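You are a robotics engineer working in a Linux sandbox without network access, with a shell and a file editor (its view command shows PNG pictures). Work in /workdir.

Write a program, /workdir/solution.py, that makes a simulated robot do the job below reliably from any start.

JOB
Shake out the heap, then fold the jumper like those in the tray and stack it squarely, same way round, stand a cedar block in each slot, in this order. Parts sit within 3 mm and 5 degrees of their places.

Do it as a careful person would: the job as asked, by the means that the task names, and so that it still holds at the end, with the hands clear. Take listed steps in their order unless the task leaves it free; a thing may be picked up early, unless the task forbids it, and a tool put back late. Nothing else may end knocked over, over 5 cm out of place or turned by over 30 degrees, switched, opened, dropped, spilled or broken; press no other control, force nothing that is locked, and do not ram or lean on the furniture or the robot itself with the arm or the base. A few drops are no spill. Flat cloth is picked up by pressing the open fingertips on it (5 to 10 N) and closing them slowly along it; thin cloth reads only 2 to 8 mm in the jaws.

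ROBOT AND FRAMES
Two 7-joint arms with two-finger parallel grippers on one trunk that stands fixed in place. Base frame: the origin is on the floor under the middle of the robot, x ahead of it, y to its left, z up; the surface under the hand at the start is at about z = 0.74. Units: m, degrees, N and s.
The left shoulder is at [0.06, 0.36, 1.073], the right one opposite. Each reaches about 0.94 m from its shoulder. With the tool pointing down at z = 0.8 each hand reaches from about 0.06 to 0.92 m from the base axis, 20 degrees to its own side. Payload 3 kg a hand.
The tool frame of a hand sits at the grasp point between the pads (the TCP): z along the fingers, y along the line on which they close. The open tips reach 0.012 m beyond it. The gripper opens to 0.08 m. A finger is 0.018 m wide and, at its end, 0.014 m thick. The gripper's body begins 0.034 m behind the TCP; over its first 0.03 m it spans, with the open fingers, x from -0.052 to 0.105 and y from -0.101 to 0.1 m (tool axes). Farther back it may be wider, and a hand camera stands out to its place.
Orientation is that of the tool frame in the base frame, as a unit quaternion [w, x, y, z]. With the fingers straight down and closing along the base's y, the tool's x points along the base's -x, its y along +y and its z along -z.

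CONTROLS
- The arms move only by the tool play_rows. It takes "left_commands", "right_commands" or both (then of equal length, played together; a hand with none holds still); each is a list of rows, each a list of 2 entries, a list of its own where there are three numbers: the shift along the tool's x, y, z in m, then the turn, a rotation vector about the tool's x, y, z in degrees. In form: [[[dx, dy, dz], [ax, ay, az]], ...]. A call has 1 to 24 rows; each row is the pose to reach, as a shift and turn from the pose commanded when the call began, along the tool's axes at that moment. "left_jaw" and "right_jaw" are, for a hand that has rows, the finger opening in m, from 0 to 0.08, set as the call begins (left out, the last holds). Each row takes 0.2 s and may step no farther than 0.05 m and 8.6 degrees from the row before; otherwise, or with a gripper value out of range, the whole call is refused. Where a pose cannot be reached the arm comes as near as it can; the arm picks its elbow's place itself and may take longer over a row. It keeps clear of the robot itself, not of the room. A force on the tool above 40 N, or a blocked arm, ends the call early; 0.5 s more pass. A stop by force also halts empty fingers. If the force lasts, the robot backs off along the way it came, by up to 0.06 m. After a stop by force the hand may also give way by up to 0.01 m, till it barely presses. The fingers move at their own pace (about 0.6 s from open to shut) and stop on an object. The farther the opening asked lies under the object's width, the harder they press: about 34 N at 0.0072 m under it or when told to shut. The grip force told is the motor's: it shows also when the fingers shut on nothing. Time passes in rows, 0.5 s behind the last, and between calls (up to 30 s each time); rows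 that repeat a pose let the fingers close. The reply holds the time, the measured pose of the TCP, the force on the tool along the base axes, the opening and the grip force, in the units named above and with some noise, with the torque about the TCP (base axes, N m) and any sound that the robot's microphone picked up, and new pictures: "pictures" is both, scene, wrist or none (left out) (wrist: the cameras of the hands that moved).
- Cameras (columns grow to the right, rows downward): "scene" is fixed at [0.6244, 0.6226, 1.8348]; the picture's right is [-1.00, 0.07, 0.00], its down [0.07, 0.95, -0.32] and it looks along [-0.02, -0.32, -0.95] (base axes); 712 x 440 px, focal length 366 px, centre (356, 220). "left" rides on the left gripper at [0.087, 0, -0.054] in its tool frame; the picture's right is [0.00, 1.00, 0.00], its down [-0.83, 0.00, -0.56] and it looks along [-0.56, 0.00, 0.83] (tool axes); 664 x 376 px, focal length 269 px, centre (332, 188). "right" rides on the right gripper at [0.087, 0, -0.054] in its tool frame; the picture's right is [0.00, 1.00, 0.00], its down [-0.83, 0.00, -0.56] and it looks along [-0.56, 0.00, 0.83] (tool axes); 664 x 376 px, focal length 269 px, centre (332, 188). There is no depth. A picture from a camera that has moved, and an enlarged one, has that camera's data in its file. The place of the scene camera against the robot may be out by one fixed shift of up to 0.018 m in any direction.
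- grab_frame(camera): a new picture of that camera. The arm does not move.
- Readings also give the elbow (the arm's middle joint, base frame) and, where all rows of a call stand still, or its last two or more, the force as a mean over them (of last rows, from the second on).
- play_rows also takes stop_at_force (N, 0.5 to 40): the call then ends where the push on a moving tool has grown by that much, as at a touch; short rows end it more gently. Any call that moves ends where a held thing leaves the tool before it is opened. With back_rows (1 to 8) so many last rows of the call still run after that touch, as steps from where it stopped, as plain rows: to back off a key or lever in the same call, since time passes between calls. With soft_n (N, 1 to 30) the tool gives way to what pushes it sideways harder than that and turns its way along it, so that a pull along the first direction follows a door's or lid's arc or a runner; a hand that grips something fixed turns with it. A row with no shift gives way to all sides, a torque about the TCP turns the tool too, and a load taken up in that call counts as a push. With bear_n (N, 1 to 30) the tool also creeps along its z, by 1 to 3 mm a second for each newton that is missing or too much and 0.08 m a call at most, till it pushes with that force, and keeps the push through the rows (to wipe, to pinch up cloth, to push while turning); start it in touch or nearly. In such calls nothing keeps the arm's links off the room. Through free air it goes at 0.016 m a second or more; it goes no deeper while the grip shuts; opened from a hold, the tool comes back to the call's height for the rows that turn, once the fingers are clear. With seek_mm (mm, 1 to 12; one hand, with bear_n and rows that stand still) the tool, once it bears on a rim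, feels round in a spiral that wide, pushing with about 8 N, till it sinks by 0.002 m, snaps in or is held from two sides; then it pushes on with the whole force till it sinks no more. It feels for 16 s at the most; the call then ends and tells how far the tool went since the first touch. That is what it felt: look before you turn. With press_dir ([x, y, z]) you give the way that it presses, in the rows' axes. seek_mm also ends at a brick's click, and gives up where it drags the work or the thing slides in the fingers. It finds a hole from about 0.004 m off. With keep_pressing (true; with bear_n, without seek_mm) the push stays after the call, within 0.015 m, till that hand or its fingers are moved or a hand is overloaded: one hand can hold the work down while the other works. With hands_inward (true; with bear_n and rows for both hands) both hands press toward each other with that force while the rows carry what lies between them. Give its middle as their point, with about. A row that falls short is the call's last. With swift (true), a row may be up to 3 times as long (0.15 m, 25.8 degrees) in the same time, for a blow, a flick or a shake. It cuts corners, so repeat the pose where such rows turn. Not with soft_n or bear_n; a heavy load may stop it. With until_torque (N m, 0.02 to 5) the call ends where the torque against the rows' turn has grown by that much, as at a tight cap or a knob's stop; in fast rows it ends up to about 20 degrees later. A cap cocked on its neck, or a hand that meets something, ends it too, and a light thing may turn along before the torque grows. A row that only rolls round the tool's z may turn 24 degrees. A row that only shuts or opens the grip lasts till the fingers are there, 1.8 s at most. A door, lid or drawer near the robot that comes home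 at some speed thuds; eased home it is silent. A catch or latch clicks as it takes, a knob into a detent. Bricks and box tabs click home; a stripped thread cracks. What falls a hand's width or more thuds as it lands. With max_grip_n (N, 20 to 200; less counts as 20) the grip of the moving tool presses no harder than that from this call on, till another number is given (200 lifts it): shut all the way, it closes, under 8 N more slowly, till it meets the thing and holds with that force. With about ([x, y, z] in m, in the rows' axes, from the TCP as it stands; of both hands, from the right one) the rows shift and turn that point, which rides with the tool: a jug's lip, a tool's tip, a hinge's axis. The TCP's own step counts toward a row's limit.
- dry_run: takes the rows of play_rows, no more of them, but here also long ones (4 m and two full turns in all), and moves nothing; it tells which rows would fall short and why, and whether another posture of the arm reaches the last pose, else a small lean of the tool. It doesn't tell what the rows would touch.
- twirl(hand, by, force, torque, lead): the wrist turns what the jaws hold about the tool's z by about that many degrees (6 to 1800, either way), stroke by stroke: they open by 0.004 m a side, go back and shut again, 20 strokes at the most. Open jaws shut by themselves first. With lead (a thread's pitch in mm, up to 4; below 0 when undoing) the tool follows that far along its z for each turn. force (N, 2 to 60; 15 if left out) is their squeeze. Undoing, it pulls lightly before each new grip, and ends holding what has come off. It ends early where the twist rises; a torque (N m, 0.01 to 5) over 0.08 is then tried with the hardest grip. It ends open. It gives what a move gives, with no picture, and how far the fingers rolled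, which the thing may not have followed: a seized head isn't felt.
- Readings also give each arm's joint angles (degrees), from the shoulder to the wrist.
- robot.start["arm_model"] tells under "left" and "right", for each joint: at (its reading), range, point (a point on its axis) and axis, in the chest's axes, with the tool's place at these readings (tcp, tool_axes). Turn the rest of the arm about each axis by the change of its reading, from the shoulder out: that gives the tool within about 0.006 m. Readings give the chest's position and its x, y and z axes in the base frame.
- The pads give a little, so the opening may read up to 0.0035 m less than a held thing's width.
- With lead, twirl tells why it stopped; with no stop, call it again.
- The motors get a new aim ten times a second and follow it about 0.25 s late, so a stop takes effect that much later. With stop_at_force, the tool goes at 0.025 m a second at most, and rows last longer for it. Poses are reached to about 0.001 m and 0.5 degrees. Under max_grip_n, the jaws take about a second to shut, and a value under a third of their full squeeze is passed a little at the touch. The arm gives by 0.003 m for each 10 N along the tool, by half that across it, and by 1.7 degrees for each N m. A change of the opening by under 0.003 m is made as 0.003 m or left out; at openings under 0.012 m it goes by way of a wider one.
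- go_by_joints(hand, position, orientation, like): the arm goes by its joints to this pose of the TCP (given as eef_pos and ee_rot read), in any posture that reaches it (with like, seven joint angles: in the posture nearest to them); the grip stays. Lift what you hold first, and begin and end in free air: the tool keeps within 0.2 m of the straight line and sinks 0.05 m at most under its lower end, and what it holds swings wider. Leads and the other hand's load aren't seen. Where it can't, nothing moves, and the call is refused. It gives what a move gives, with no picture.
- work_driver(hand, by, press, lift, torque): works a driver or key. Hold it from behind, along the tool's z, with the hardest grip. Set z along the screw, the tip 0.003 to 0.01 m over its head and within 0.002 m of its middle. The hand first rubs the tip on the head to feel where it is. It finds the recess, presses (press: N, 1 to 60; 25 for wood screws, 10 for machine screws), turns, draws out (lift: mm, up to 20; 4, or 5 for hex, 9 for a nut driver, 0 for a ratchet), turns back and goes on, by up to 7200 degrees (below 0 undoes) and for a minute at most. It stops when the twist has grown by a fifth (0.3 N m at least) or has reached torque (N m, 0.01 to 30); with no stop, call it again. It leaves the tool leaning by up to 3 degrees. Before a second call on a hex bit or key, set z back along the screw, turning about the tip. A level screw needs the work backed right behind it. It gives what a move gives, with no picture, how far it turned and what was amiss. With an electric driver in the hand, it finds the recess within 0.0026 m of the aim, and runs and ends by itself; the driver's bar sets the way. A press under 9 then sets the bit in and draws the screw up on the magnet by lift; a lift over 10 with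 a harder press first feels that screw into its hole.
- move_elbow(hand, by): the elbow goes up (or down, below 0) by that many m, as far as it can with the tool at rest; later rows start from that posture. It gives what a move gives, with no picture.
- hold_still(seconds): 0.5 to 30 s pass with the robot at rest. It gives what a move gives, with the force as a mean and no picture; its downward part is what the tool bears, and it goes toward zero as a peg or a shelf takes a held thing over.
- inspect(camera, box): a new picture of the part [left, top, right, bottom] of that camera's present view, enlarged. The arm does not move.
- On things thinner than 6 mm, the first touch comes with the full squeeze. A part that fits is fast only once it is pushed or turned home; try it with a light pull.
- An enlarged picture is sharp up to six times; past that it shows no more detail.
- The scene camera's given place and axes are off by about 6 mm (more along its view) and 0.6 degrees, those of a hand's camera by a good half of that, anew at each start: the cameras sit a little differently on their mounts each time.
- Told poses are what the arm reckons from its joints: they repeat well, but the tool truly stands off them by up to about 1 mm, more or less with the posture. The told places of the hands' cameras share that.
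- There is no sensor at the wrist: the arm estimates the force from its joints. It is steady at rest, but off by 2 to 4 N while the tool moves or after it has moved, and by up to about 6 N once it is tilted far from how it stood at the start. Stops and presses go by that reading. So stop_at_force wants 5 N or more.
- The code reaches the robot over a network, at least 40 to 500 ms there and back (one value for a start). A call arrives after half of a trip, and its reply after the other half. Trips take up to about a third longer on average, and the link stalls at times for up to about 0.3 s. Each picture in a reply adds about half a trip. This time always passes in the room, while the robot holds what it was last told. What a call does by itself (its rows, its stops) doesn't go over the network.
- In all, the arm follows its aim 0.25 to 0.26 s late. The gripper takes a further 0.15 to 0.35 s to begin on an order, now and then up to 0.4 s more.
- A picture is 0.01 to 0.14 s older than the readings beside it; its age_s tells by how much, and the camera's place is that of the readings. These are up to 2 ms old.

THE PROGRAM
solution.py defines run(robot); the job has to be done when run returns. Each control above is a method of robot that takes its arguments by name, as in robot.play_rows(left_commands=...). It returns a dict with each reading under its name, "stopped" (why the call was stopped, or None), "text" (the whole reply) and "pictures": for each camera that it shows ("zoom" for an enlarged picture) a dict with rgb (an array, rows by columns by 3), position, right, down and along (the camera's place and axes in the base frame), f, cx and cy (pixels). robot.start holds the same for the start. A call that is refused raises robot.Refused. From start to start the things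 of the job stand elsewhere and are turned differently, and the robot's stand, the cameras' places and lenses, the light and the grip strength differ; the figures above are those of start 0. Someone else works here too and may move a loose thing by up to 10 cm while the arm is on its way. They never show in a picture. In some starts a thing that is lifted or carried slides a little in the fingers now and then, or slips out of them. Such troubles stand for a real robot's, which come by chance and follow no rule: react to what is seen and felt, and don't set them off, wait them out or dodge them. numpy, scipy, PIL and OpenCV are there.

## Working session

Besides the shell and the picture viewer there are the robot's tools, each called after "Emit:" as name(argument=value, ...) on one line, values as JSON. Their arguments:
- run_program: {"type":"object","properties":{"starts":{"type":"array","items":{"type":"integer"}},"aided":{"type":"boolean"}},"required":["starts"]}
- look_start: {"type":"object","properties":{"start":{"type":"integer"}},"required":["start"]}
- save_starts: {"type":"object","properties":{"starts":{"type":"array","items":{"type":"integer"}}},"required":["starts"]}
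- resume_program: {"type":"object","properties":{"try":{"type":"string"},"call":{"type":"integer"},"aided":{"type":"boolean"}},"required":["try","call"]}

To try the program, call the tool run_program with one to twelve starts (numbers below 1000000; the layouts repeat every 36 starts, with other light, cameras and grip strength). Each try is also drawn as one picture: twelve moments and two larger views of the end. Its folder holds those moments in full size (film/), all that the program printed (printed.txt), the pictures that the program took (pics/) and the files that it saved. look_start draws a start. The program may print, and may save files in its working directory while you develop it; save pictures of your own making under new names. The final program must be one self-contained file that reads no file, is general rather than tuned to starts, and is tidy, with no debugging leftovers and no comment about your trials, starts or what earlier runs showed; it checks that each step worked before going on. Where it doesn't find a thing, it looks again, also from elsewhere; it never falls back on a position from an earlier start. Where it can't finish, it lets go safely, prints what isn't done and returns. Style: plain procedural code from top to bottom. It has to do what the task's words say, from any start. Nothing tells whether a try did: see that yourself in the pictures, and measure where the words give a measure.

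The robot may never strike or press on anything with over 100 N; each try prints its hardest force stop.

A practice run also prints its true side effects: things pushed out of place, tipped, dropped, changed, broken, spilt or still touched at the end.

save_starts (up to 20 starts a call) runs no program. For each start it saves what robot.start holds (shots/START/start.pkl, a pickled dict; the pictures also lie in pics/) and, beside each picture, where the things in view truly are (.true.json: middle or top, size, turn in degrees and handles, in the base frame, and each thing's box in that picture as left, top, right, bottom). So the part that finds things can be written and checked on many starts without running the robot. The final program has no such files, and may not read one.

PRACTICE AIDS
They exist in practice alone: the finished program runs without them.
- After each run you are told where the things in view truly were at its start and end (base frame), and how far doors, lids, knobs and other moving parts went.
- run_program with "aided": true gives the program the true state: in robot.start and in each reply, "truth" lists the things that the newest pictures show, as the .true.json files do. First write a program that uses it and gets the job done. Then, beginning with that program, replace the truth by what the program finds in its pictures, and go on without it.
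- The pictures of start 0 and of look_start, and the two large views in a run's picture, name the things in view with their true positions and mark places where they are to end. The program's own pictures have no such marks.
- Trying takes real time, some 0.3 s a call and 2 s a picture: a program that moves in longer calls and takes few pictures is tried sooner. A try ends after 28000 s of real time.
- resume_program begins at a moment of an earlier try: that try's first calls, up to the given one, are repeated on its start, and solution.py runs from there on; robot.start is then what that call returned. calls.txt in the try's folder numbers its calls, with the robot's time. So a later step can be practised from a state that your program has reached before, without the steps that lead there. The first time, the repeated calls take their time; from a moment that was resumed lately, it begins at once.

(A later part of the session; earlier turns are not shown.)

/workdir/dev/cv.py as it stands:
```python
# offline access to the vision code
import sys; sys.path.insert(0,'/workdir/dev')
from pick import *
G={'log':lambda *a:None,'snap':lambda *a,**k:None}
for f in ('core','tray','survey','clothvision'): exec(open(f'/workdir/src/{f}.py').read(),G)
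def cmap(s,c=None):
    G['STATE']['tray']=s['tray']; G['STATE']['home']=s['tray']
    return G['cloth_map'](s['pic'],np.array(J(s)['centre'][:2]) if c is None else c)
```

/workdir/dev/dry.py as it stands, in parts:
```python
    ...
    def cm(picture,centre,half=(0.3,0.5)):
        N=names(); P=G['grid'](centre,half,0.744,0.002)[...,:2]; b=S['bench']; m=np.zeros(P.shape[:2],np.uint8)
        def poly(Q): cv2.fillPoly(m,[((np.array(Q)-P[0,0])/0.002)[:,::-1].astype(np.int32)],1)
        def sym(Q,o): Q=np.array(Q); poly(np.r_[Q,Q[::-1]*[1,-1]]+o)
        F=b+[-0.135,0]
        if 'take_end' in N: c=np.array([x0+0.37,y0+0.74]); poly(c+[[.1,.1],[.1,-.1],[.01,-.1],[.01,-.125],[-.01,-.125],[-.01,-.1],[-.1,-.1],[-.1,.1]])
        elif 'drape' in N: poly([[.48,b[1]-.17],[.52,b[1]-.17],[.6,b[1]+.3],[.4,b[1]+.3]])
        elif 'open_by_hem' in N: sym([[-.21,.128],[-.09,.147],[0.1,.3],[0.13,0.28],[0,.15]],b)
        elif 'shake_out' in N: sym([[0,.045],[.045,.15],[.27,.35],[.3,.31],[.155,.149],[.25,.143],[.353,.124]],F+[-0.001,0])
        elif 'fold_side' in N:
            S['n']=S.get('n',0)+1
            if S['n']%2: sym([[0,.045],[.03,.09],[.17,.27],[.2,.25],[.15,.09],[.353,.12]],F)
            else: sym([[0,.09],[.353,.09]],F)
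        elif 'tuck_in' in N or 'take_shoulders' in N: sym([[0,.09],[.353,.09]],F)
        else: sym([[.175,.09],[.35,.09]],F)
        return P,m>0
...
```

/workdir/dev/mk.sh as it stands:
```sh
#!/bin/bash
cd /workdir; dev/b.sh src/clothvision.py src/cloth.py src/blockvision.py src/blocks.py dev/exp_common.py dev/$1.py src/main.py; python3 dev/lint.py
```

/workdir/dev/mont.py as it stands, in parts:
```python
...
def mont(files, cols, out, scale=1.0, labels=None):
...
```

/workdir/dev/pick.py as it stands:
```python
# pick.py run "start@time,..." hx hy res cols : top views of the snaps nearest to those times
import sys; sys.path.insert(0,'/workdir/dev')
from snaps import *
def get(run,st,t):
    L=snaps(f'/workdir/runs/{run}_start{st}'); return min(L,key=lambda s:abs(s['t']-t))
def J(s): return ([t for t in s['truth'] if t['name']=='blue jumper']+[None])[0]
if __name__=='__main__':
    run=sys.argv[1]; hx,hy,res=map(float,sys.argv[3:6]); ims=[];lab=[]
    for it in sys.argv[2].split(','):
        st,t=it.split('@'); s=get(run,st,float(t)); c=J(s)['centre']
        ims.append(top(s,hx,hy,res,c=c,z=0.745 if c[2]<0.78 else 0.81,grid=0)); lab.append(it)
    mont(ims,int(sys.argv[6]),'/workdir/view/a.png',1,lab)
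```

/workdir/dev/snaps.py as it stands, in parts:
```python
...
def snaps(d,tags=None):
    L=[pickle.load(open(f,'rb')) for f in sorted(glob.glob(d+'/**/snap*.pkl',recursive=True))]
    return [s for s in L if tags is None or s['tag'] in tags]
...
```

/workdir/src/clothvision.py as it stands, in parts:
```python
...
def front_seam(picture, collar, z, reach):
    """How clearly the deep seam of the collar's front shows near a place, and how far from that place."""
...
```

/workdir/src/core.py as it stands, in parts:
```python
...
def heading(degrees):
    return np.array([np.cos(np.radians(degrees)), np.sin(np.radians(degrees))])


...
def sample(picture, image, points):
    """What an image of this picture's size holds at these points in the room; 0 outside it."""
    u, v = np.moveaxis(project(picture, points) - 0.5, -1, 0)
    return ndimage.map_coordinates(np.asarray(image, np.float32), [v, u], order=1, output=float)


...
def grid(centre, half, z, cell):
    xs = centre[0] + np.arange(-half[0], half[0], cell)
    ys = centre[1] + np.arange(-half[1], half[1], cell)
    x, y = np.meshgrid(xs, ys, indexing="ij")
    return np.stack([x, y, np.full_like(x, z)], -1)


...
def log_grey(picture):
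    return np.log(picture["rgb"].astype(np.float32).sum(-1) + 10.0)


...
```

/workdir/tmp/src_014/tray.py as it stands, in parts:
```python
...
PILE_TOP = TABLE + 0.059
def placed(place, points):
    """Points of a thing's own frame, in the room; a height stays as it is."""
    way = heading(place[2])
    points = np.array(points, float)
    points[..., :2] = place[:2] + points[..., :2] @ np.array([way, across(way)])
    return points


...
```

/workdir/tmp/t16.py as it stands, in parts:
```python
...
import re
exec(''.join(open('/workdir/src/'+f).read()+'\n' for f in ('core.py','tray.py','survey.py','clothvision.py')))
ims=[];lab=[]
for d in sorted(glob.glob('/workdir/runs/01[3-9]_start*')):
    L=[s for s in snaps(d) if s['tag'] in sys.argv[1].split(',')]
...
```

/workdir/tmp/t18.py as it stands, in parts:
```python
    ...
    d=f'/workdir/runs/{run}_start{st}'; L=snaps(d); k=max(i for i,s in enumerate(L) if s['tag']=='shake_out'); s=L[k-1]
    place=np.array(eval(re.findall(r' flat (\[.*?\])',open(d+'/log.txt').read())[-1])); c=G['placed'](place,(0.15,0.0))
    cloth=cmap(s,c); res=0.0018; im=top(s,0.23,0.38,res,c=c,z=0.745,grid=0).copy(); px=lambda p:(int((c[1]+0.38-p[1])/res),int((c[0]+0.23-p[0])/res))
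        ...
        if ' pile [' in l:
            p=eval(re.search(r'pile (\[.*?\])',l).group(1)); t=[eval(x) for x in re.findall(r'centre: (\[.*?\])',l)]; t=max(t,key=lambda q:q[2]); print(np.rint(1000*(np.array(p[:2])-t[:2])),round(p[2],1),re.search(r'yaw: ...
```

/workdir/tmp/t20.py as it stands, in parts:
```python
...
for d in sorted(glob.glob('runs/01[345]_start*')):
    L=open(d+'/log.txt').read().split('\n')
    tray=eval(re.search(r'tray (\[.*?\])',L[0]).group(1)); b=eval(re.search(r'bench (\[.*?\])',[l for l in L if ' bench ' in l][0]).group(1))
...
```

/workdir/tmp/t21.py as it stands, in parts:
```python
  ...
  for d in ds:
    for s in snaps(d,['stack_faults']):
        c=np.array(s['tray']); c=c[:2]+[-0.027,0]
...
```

View /workdir/view/a.png

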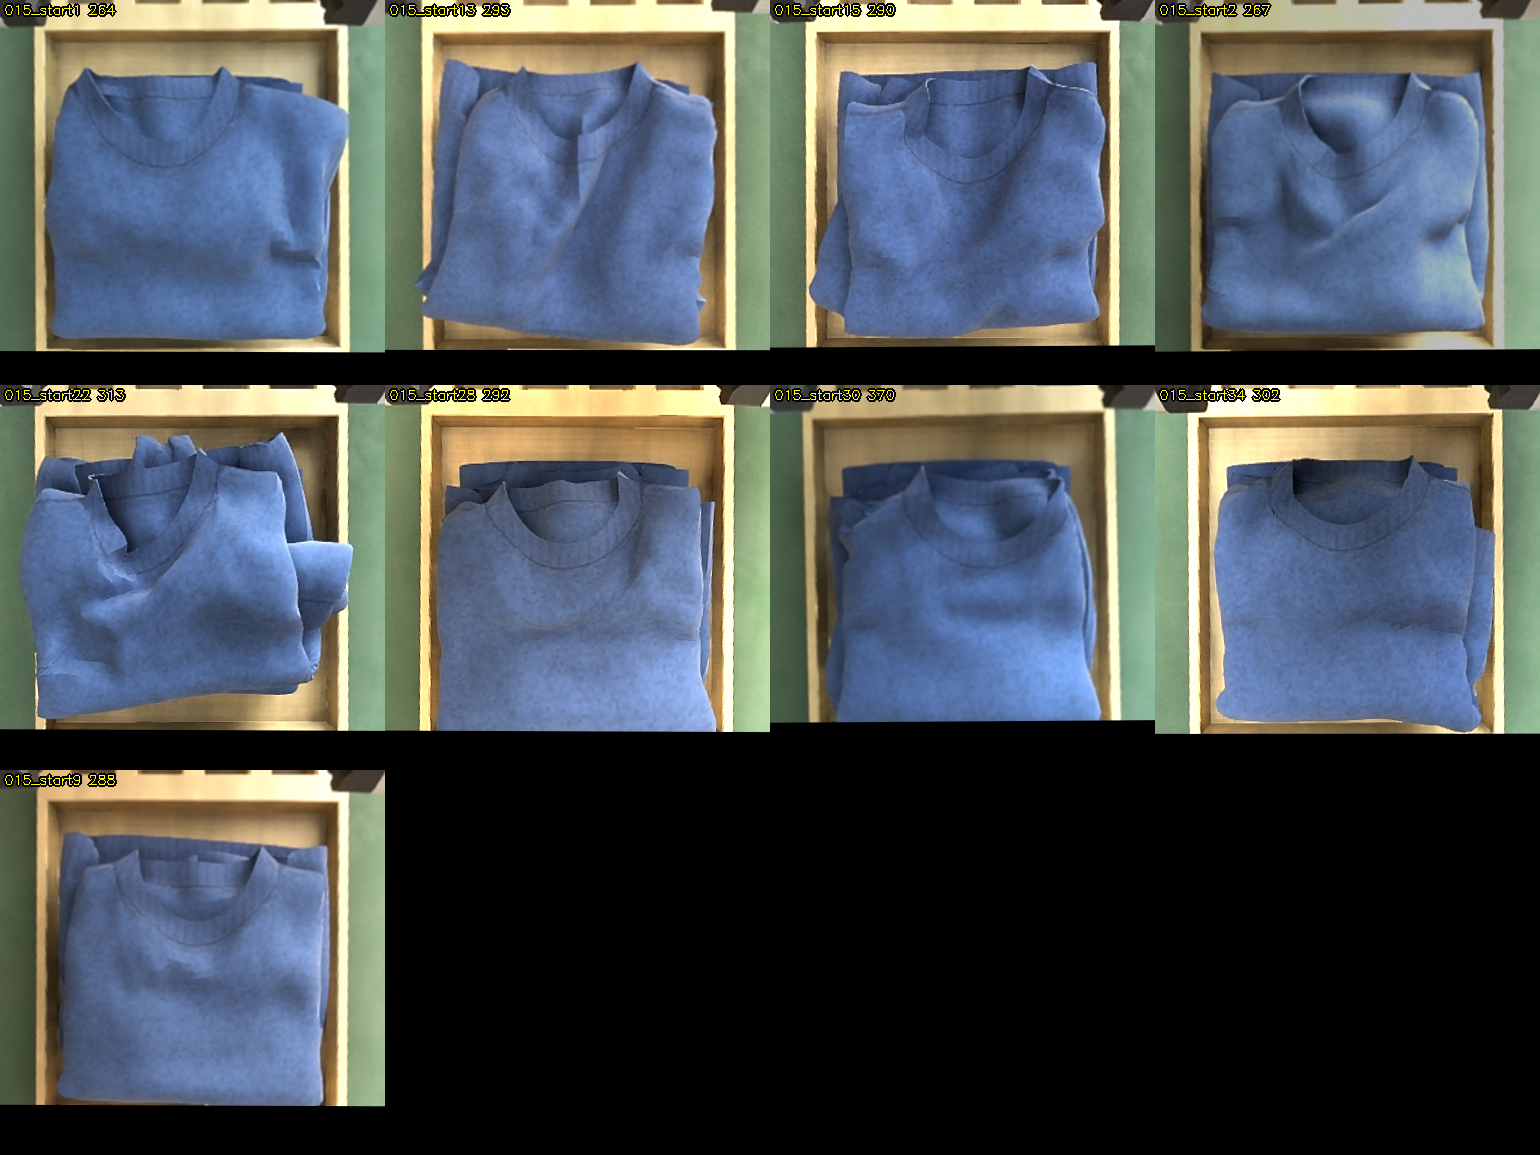

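```bash
cd /workdir && cat > tmp/t22.py <<'E'
import sys; sys.path.insert(0,'/workdir/dev')
from pick import *
import re,time,cv2
exec(''.join(open('/workdir/src/'+f).read()+'\n' for f in ('core.py','tray.py','survey.py','clothvision.py')))
def seam2(picture, collar, z, reach, full=False):
    shades = sample(picture, log_grey(picture), placed(collar, grid((0.03, 0.0), (0.09, 0.1), z, 0.0005)))
    shades = ndimage.gaussian_filter(shades, 1.0)
    centres = grid((0.008, 0.0), (reach, reach), 0.0, 0.005).reshape(-1, 3)[:, :2]
    fan = heading(np.linspace(-55, 55, 45)).T[:, None] * np.arange(0.0345, 0.0600, 0.0005)[:, None]
    points = centres[:, None, None] + fan
    rings = ndimage.map_coordinates(shades, np.moveaxis(points + [0.06, 0.1], -1, 0) / 0.0005, order=1, mode="nearest")
    dips = np.clip(np.minimum(rings[..., :-10], rings[..., 10:]) - rings[..., 5:-5], -0.03, 0.05)
    total=dips[:,0]; T=[total]
    for k in range(1,45):
        total = dips[:,k] + ndimage.grey_dilation(total, structure=np.array([[-PEN*3,-PEN,0,-PEN,-PEN*3]]), mode='constant',cval=-9)
        T.append(total)
    b=np.argmax(total.max(1)); score=total[b].max()/45
    j=np.argmax(total[b]); path=[j]
    for k in range(43,-1,-1):
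        c=T[k][b]-PEN*np.interp(abs(np.arange(total.shape[1])-j),[0,1,2,3],[0,1,3,999]); j=np.argmax(c); path.append(j)
    P=points[b,np.arange(45),np.array(path[::-1])+5]
    a,bb,c=np.polyfit(P[:,1],P[:,0],2)
    return score,np.array([P[:,0].max()-0.055,-bb/2/a]),P
PEN=float(sys.argv[1])
ims=[];lab=[]
def show(s,collar,z,P,l):
    g=sample(s['pic'],s['pic']['rgb'][...,2],placed(collar,grid((0.03,0),(0.07,0.09),z,0.0007)))
    im=np.repeat(np.clip((g-np.median(g))*2.5+128,0,255).astype(np.uint8)[...,None],3,2).copy()
    for p in P[::2]: cv2.circle(im,(int((p[1]+0.09)/0.0007),int((p[0]+0.04)/0.0007)),1,(255,0,0),-1)
    ims.append(im); lab.append(l)
for d in sorted(glob.glob('/workdir/runs/01[3-9]_start*')):
    log=open(d+'/log.txt').read()
    for s in snaps(d,['stack_faults','end','shake_out']):
        if s['tag']=='shake_out':
            fl=[(abs(float(l.split()[0])-s['t']),l) for l in log.split('\n') if ' flat [' in l]
            collar=np.array(eval(re.search(r'flat (\[.*?\])',min(fl)[1]).group(1))); z=0.744; reach=0.02
        else:
            m=re.findall(r' pile (\[.*?\])',log)
            if not m: continue
            pile=np.array(eval(m[-1])); collar=np.r_[placed(pile,(0.08,0)),pile[2]+180]; z=PILE_TOP+0.025; reach=0.035
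        old=front_seam(s['pic'],collar,z,reach); t=time.time(); new=seam2(s['pic'],collar,z,reach)
        print(d[14:],s['tag'][:5],'old %.4f'%old[0],np.round(1000*old[1]),'new %.4f'%new[0],np.round(1000*new[1]),'%.2fs'%(time.time()-t))
        if s['tag']!='shake_out' or new[0]>0.015: show(s,collar,z,new[2],d[14:17]+d[23:]+' %.3f'%new[0])
mont(ims,6,'/workdir/view/a.png',1,lab)
E
python3 tmp/t22.py 0.004 | sort -k2,2 -s
```

```text
013_start1 end old 0.0751 [  9. -14.] new 0.0439 [  8. -11.] 0.06s
013_start13 end old 0.0573 [ 21. -15.] new 0.0460 [  4. -13.] 0.05s
013_start17 end old 0.0514 [28.  2.] new 0.0470 [10.  4.] 0.06s
013_start21 end old 0.0757 [28. 10.] new 0.0474 [28. 10.] 0.05s
013_start30 end old 0.0709 [24.  4.] new 0.0445 [24.  4.] 0.05s
013_start34 end old 0.0734 [26. 31.] new 0.0467 [25. 31.] 0.05s
014_start1 end old 0.0288 [ 10. -28.] new 0.0449 [  9. -29.] 0.05s
014_start13 end old 0.0310 [-23. -11.] new 0.0389 [-24. -15.] 0.05s
014_start17 end old 0.0414 [ -1. -10.] new 0.0405 [ -1. -12.] 0.05s
014_start2 end old -0.0102 [14. 13.] new 0.0139 [-20.  -3.] 0.05s
014_start21 end old -0.0060 [-12.  11.] new 0.0370 [-26.  16.] 0.05s
014_start22 end old 0.0434 [-6. -2.] new 0.0444 [-6. -3.] 0.05s
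014_start28 end old 0.0588 [13.  6.] new 0.0472 [14.  8.] 0.05s
014_start30 end old -0.0134 [ 16. -14.] new 0.0295 [-12. -21.] 0.05s
014_start34 end old 0.0542 [5. 1.] new 0.0427 [5. 3.] 0.05s
014_start9 end old 0.0624 [ 8. -8.] new 0.0459 [ 8. -8.] 0.05s
013_start1 shake old -0.0012 [-11. -16.] new 0.0182 [  1. -23.] 0.03s
013_start13 shake old -0.0011 [-7. -4.] new 0.0419 [-29. -19.] 0.03s
013_start15 shake old 0.0031 [17.  5.] new 0.0173 [10. -3.] 0.03s
013_start17 shake old -0.0016 [7. 9.] new 0.0122 [8. 5.] 0.03s
013_start2 shake old -0.0030 [-6.  2.] new 0.0131 [5. 3.] 0.03s
013_start21 shake old 0.0012 [-6. 19.] new 0.0136 [ 9. 17.] 0.03s
013_start22 shake old -0.0035 [-8.  8.] new 0.0280 [-27. -13.] 0.03s
013_start30 shake old -0.0035 [-9.  8.] new 0.0103 [ 2. -3.] 0.03s
013_start34 shake old -0.0008 [ 5. 11.] new 0.0209 [ 9. 11.] 0.03s
013_start9 shake old -0.0018 [ 18. -11.] new 0.0155 [ 11. -13.] 0.03s
014_start0 shake old -0.0015 [-7. -8.] new 0.0226 [4. 7.] 0.03s
014_start1 shake old -0.0021 [ -4. -20.] new 0.0139 [ -2. -17.] 0.03s
014_start13 shake old -0.0015 [6. 9.] new 0.0199 [ 7. 10.] 0.03s
014_start15 shake old -0.0029 [9. 5.] new 0.0135 [-23.  19.] 0.03s
014_start17 shake old 0.0027 [-20. -16.] new 0.0178 [-11.   3.] 0.03s
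014_start2 shake old -0.0043 [0. 3.] new 0.0115 [1. 5.] 0.02s
014_start21 shake old 0.0005 [19.  5.] new 0.0141 [-18.   5.] 0.03s
014_start22 shake old -0.0049 [-9.  6.] new 0.0327 [-27.  13.] 0.03s
014_start28 shake old -0.0029 [1. 4.] new 0.0154 [1. 4.] 0.03s
014_start30 shake old -0.0022 [11.  1.] new 0.0103 [-26.  12.] 0.03s
014_start34 shake old -0.0011 [-10.  10.] new 0.0179 [-9.  9.] 0.03s
014_start9 shake old -0.0023 [11. 17.] new 0.0167 [ 3. 17.] 0.03s
015_start0 shake old 0.0035 [-8. -7.] new 0.0225 [ 5. 15.] 0.03s
015_start1 shake old -0.0019 [-14. -11.] new 0.0123 [-22. -10.] 0.03s
015_start13 shake old -0.0029 [ 8. 13.] new 0.0165 [ -5. -21.] 0.03s
015_start15 shake old -0.0038 [-19. -10.] new 0.0139 [  9. -20.] 0.03s
015_start15 shake old -0.0002 [-19.   2.] new 0.0142 [-17.   3.] 0.02s
015_start17 shake old 0.0038 [-10.   2.] new 0.0149 [ 1. 19.] 0.02s
015_start2 shake old -0.0028 [  3. -20.] new 0.0110 [-17.  13.] 0.03s
015_start2 shake old 0.0005 [ 10. -18.] new 0.0126 [ -9. -21.] 0.03s
015_start22 shake old 0.0001 [-1.  3.] new 0.0180 [ 9. 20.] 0.02s
015_start28 shake old -0.0009 [ 0. 12.] new 0.0170 [11.  5.] 0.02s
015_start30 shake old 0.0007 [-2. -1.] new 0.0145 [-30.  -4.] 0.02s
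015_start34 shake old 0.0015 [ 0. 16.] new 0.0212 [ 1. 17.] 0.03s
015_start34 shake old 0.0698 [-1. 19.] new 0.0481 [-1. 20.] 0.03s
015_start9 shake old 0.0006 [19. 15.] new 0.0321 [-27.  12.] 0.03s
015_start1 stack old 0.0627 [  9. -16.] new 0.0482 [  9. -16.] 0.05s
015_start13 stack old 0.0074 [-14.   2.] new 0.0401 [-10.   1.] 0.05s
015_start15 stack old 0.0401 [19.  6.] new 0.0422 [19.  6.] 0.05s
015_start2 stack old -0.0004 [15. -1.] new 0.0385 [16.  1.] 0.05s
015_start22 stack old -0.0110 [21. 18.] new 0.0372 [-23. -36.] 0.05s
015_start28 stack old 0.0678 [19. -6.] new 0.0454 [20. -5.] 0.05s
015_start30 stack old 0.0496 [20. 18.] new 0.0414 [20. 17.] 0.05s
015_start34 stack old 0.0569 [7. 0.] new 0.0459 [8. 1.] 0.05s
015_start9 stack old 0.0250 [15.  5.] new 0.0351 [15.  5.] 0.05s
```

View /workdir/view/a.png

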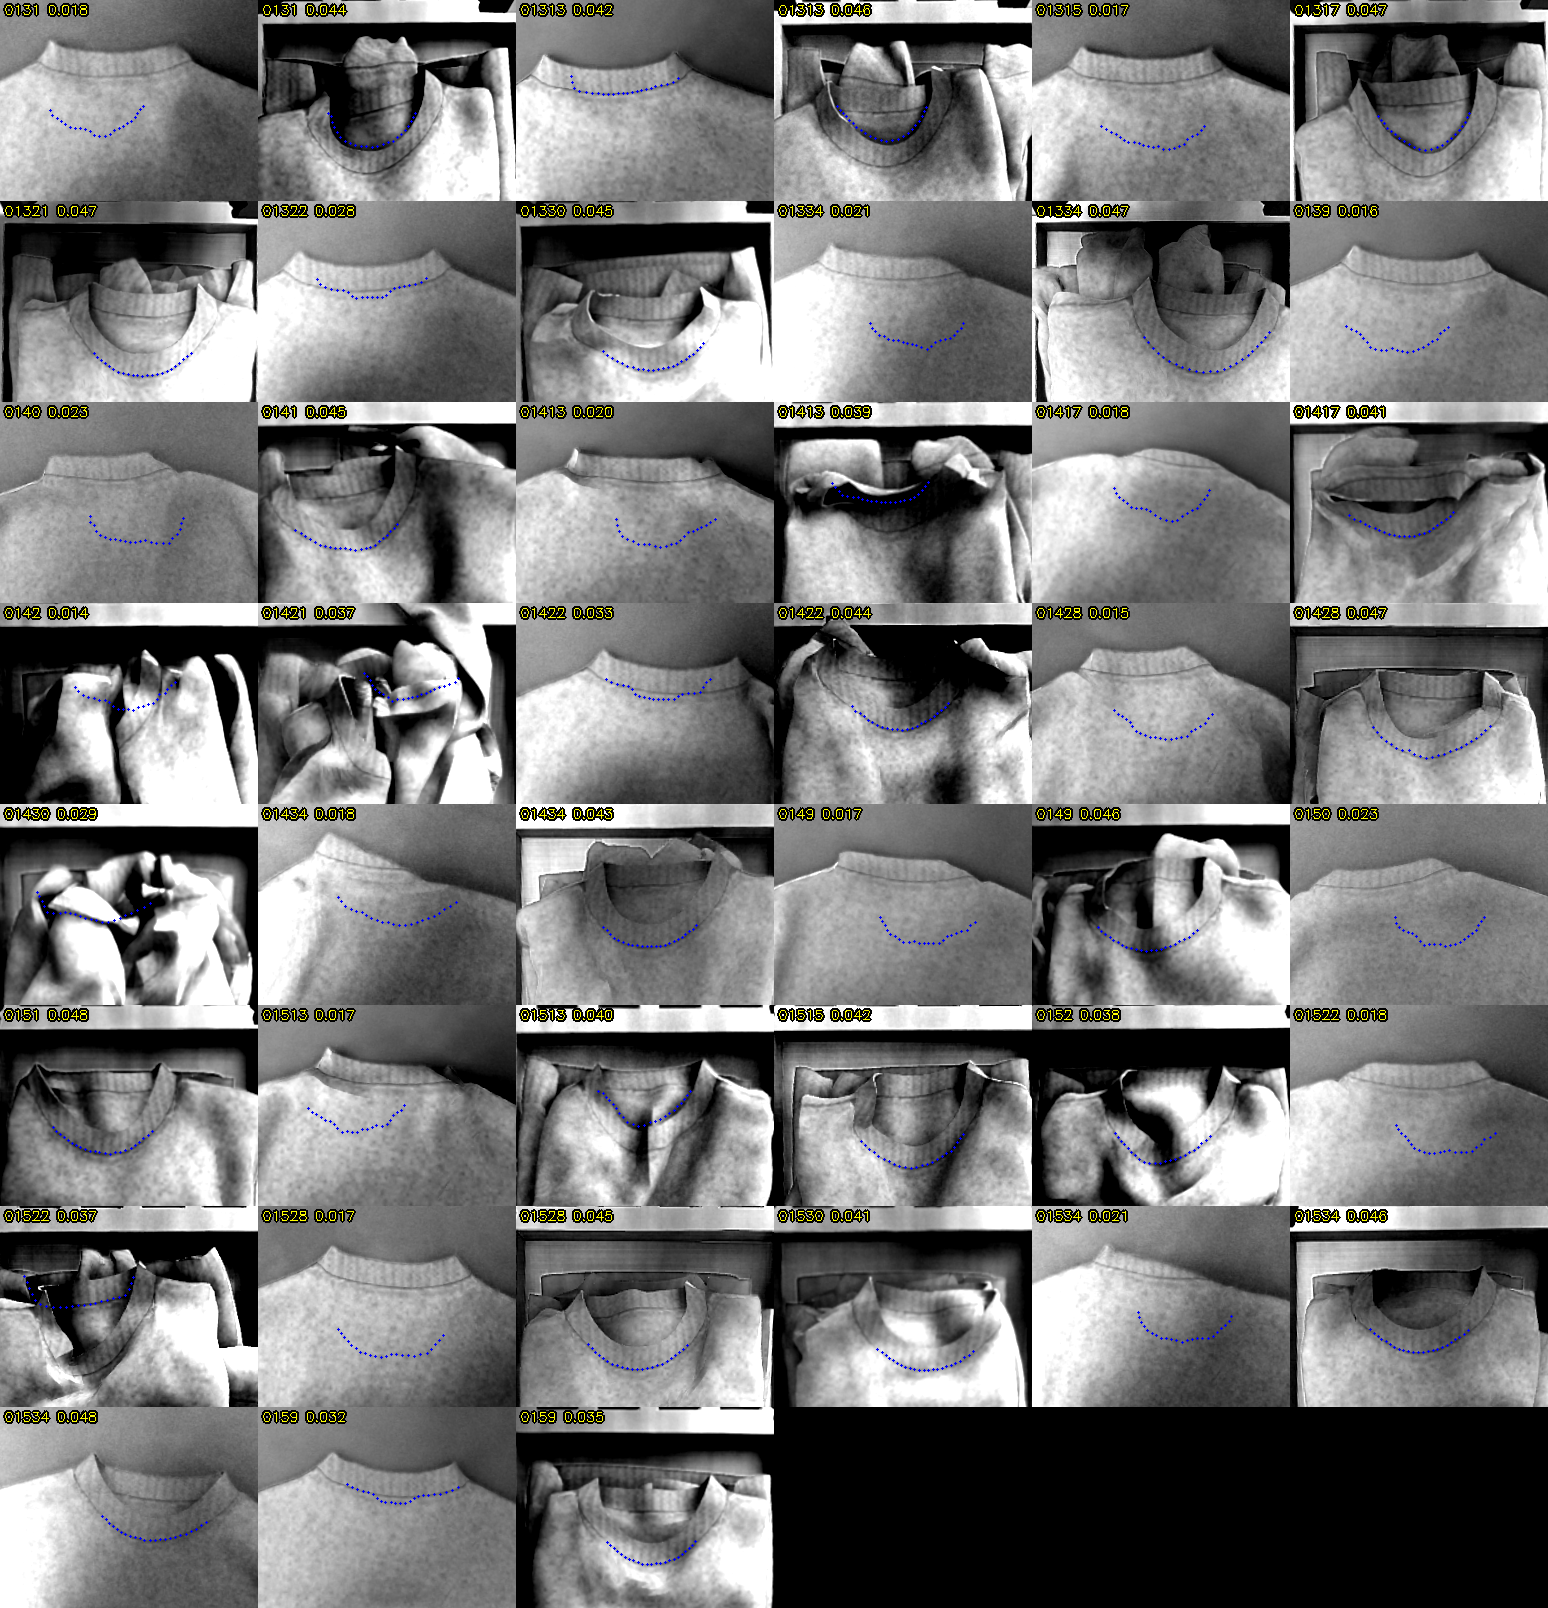

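```bash
cd /workdir && cat > tmp/t23.py <<'E'
import sys; sys.path.insert(0,'/workdir/dev')
from pick import *
import re,time,cv2,itertools
exec(''.join(open('/workdir/src/'+f).read()+'\n' for f in ('core.py','tray.py','survey.py','clothvision.py')))
HW=float(sys.argv[1]); PC=float(sys.argv[2])
def seam2(picture, collar, z, reach):
    shades = sample(picture, log_grey(picture), placed(collar, grid((0.03, 0.0), (0.08, 0.1), z, 0.0005)))
    shades = ndimage.gaussian_filter(shades, 1.0)
    dips = np.minimum(np.roll(shades, 6, 0), np.roll(shades, -6, 0)) - shades
    shifts = grid((0.0, 0.0), (reach, reach), 0.0, 0.001).reshape(-1, 3)[:, :2]
    across_ = np.linspace(-1, 1, 41)
    found = []
    for left, right, power in itertools.product(np.arange(0.008, 0.027, 0.003), np.arange(0.008, 0.027, 0.003), (1.6, 2.1)):
        if abs(left-right)>0.0095: continue
        bow = np.c_[0.055 - np.where(across_ > 0, left, right)*(HW/0.035)**2 * abs(across_) ** power, HW * across_]
        rows, columns = np.moveaxis(np.rint((bow + shifts[:, None] + [0.05, 0.1]) / 0.0005).astype(int), -1, 0)
        clear = np.sort(dips[rows, columns], axis=1)[:, int(PC*41)]
        found.append((clear.max(), shifts[np.argmax(clear)]))
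    return max(found, key=lambda bow: bow[0])
for d in sorted(glob.glob('/workdir/runs/01[3-9]_start*')):
    log=open(d+'/log.txt').read()
    for s in snaps(d,['stack_faults','end','shake_out']):
        if s['tag']=='shake_out':
            fl=[(abs(float(l.split()[0])-s['t']),l) for l in log.split('\n') if ' flat [' in l]
            collar=np.array(eval(re.search(r'flat (\[.*?\])',min(fl)[1]).group(1))); z=0.744; reach=0.02
        else:
            m=re.findall(r' pile (\[.*?\])',log)
            if not m: continue
            pile=np.array(eval(m[-1])); collar=np.r_[placed(pile,(0.08,0)),pile[2]+180]; z=PILE_TOP+0.025; reach=0.035
        old=front_seam(s['pic'],collar,z,reach); t=time.time(); new=seam2(s['pic'],collar,z,reach)
        print(d[14:],s['tag'][:5],'old %.4f'%old[0],np.round(1000*old[1]),'new %.4f'%new[0],np.round(1000*new[1]),'%.2fs'%(time.time()-t))
E
python3 tmp/t23.py 0.035 0.3 > tmp/o1.txt; grep -v shake tmp/o1.txt; grep shake tmp/o1.txt | grep -o 'new [-0-9.]*' | sort -k2 -g | tail -5
```

```text
013_start1 end old 0.0751 [  9. -14.] new 0.0526 [ 26. -17.] 0.50s
013_start13 end old 0.0573 [ 21. -15.] new 0.0466 [ 22. -13.] 0.48s
013_start17 end old 0.0514 [28.  2.] new 0.0676 [28.  1.] 0.46s
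013_start21 end old 0.0757 [28. 10.] new 0.0746 [28.  9.] 0.51s
013_start30 end old 0.0709 [24.  4.] new 0.0663 [24.  5.] 0.48s
013_start34 end old 0.0734 [26. 31.] new 0.0716 [25. 34.] 0.42s
014_start1 end old 0.0288 [ 10. -28.] new 0.0238 [  9. -28.] 0.43s
014_start13 end old 0.0310 [-23. -11.] new 0.0326 [-24. -10.] 0.48s
014_start17 end old 0.0414 [ -1. -10.] new 0.0369 [  0. -12.] 0.44s
014_start2 end old -0.0102 [14. 13.] new -0.0008 [ 15. -24.] 0.42s
014_start21 end old -0.0060 [-12.  11.] new 0.0151 [-12.   9.] 0.44s
014_start22 end old 0.0434 [-6. -2.] new 0.0477 [-6. -4.] 0.44s
014_start28 end old 0.0588 [13.  6.] new 0.0655 [14.  5.] 0.47s
014_start30 end old -0.0134 [ 16. -14.] new -0.0042 [-17.   6.] 0.43s
014_start34 end old 0.0542 [5. 1.] new 0.0661 [5. 4.] 0.46s
014_start9 end old 0.0624 [ 8. -8.] new 0.0511 [  9. -10.] 0.49s
015_start1 stack old 0.0627 [  9. -16.] new 0.0622 [  9. -14.] 0.47s
015_start13 stack old 0.0074 [-14.   2.] new 0.0157 [ 7. -1.] 0.45s
015_start15 stack old 0.0401 [19.  6.] new 0.0449 [19.  7.] 0.45s
015_start2 stack old -0.0004 [15. -1.] new 0.0247 [17. -3.] 0.49s
015_start22 stack old -0.0110 [21. 18.] new -0.0090 [-26. -34.] 0.47s
015_start28 stack old 0.0678 [19. -6.] new 0.0794 [19. -6.] 0.45s
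015_start30 stack old 0.0496 [20. 18.] new 0.0391 [20. 19.] 0.42s
015_start34 stack old 0.0569 [7. 0.] new 0.0581 [ 7. -1.] 0.40s
015_start9 stack old 0.0250 [15.  5.] new 0.0238 [15.  5.] 0.42s
new 0.0037
new 0.0043
new 0.0044
new 0.0046
new 0.0885
```

```bash
cd /workdir && cp -r src tmp/src_015 && cat > tmp/t24.py <<'E'
import sys; sys.path.insert(0,'/workdir/dev')
from cv import *
import re
for d in sorted(glob.glob('/workdir/runs/01[4-9]_start*')):
    log=open(d+'/log.txt').read().split('\n'); L=snaps(d,['see_jumper'])
    for l in [l for l in log if ' strip ' in l][:1]:
        t=float(l.split()[0]); s=min(L,key=lambda s:abs(s['t']-t))
        fl=[x for x in log if ' flat [' in x and float(x.split()[0])<t][-1]; place=np.array(eval(re.search(r'flat (\[.*?\])',fl).group(1)))
        c=cmap(s); strip,length=G['middle_line'](c,place[2])
        print(d[14:],'near',[round(1000*G['near_edge'](c,strip,v)) for v in (0.064,-0.064)],'len %.3f'%length,np.round(1000*G['widths'](c,strip,length)).astype(int)[[0,1,2,4,8,12,16,-1]],'neck',np.round(1000*G['own'](strip,np.array(J(s)['neck'][:2]))) if 'neck' in J(s) else '')
E
python3 tmp/t24.py
```

```text
014_start0 near [21, 40] len 0.324 [125 136 144 157 171 185 178 171] neck [ -1. -25.]
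014_start1 near [-1, 9] len 0.365 [167 168 169 174 178 186 192 189] neck [ 6. 12.]
014_start13 near [6, 11] len 0.370 [161 161 163 164 168 175 177 173] neck [4. 5.]
014_start15 near [13, 9] len 0.367 [169 170 176 179 177 186 190 189] neck [ 5. -1.]
014_start17 near [16, 5] len 0.361 [157 154 155 158 167 177 173 152] neck [ 0. 16.]
014_start2 near [14, 12] len 0.359 [166 171 178 177 189 191 182 169] neck [  4. -20.]
014_start21 near [17, 21] len 0.360 [164 168 163 168 169 179 178 168] neck [-2.  6.]
014_start22 near [-5, 12] len 0.369 [178 180 182 184 190 196 198 194] neck [9. 9.]
014_start28 near [24, 13] len 0.365 [134 138 142 150 164 172 158 142] neck [-4. -6.]
014_start30 near [24, 12] len 0.358 [152 156 154 164 174 188 190 178] neck [-6. -4.]
014_start34 near [32, -1] len 0.363 [167 173 179 180 176 177 181 176] neck [ 14. -20.]
014_start9 near [14, 12] len 0.365 [159 165 169 172 178 185 187 188] neck [ 3. -2.]
015_start0 near [37, 83] len 0.345 [106 112 120 141 165 170 172 164] neck [40.  0.]
015_start1 near [10, 10] len 0.368 [173 177 180 179 182 184 180 175] neck [ 5. 22.]
015_start13 near [13, 9] len 0.369 [175 178 179 179 177 185 185 172] neck [7. 5.]
015_start15 near [12, 0] len 0.364 [168 172 178 184 186 181 178 180] neck [ 2. -6.]
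015_start17 near [93, 101] len 0.347 [ 82  88  98 128 178 195 178 162] neck [13.  1.]
015_start2 near [14, -1] len 0.369 [171 172 172 170 181 185 175 165] neck [  3. -14.]
015_start22 near [9, 14] len 0.365 [180 174 172 180 180 188 176 158] neck [6. 5.]
015_start28 near [14, 5] len 0.367 [170 172 171 170 171 181 181 172] neck [0. 1.]
015_start30 near [11, 12] len 0.349 [142 144 153 166 170 171 169 158] neck [ -2. -25.]
015_start34 near [23, 5] len 0.361 [160 160 160 162 166 174 166 156] neck [  8. -12.]
015_start9 near [13, 2] len 0.359 [161 165 165 163 173 178 177 169] neck [ 9. -2.]
```

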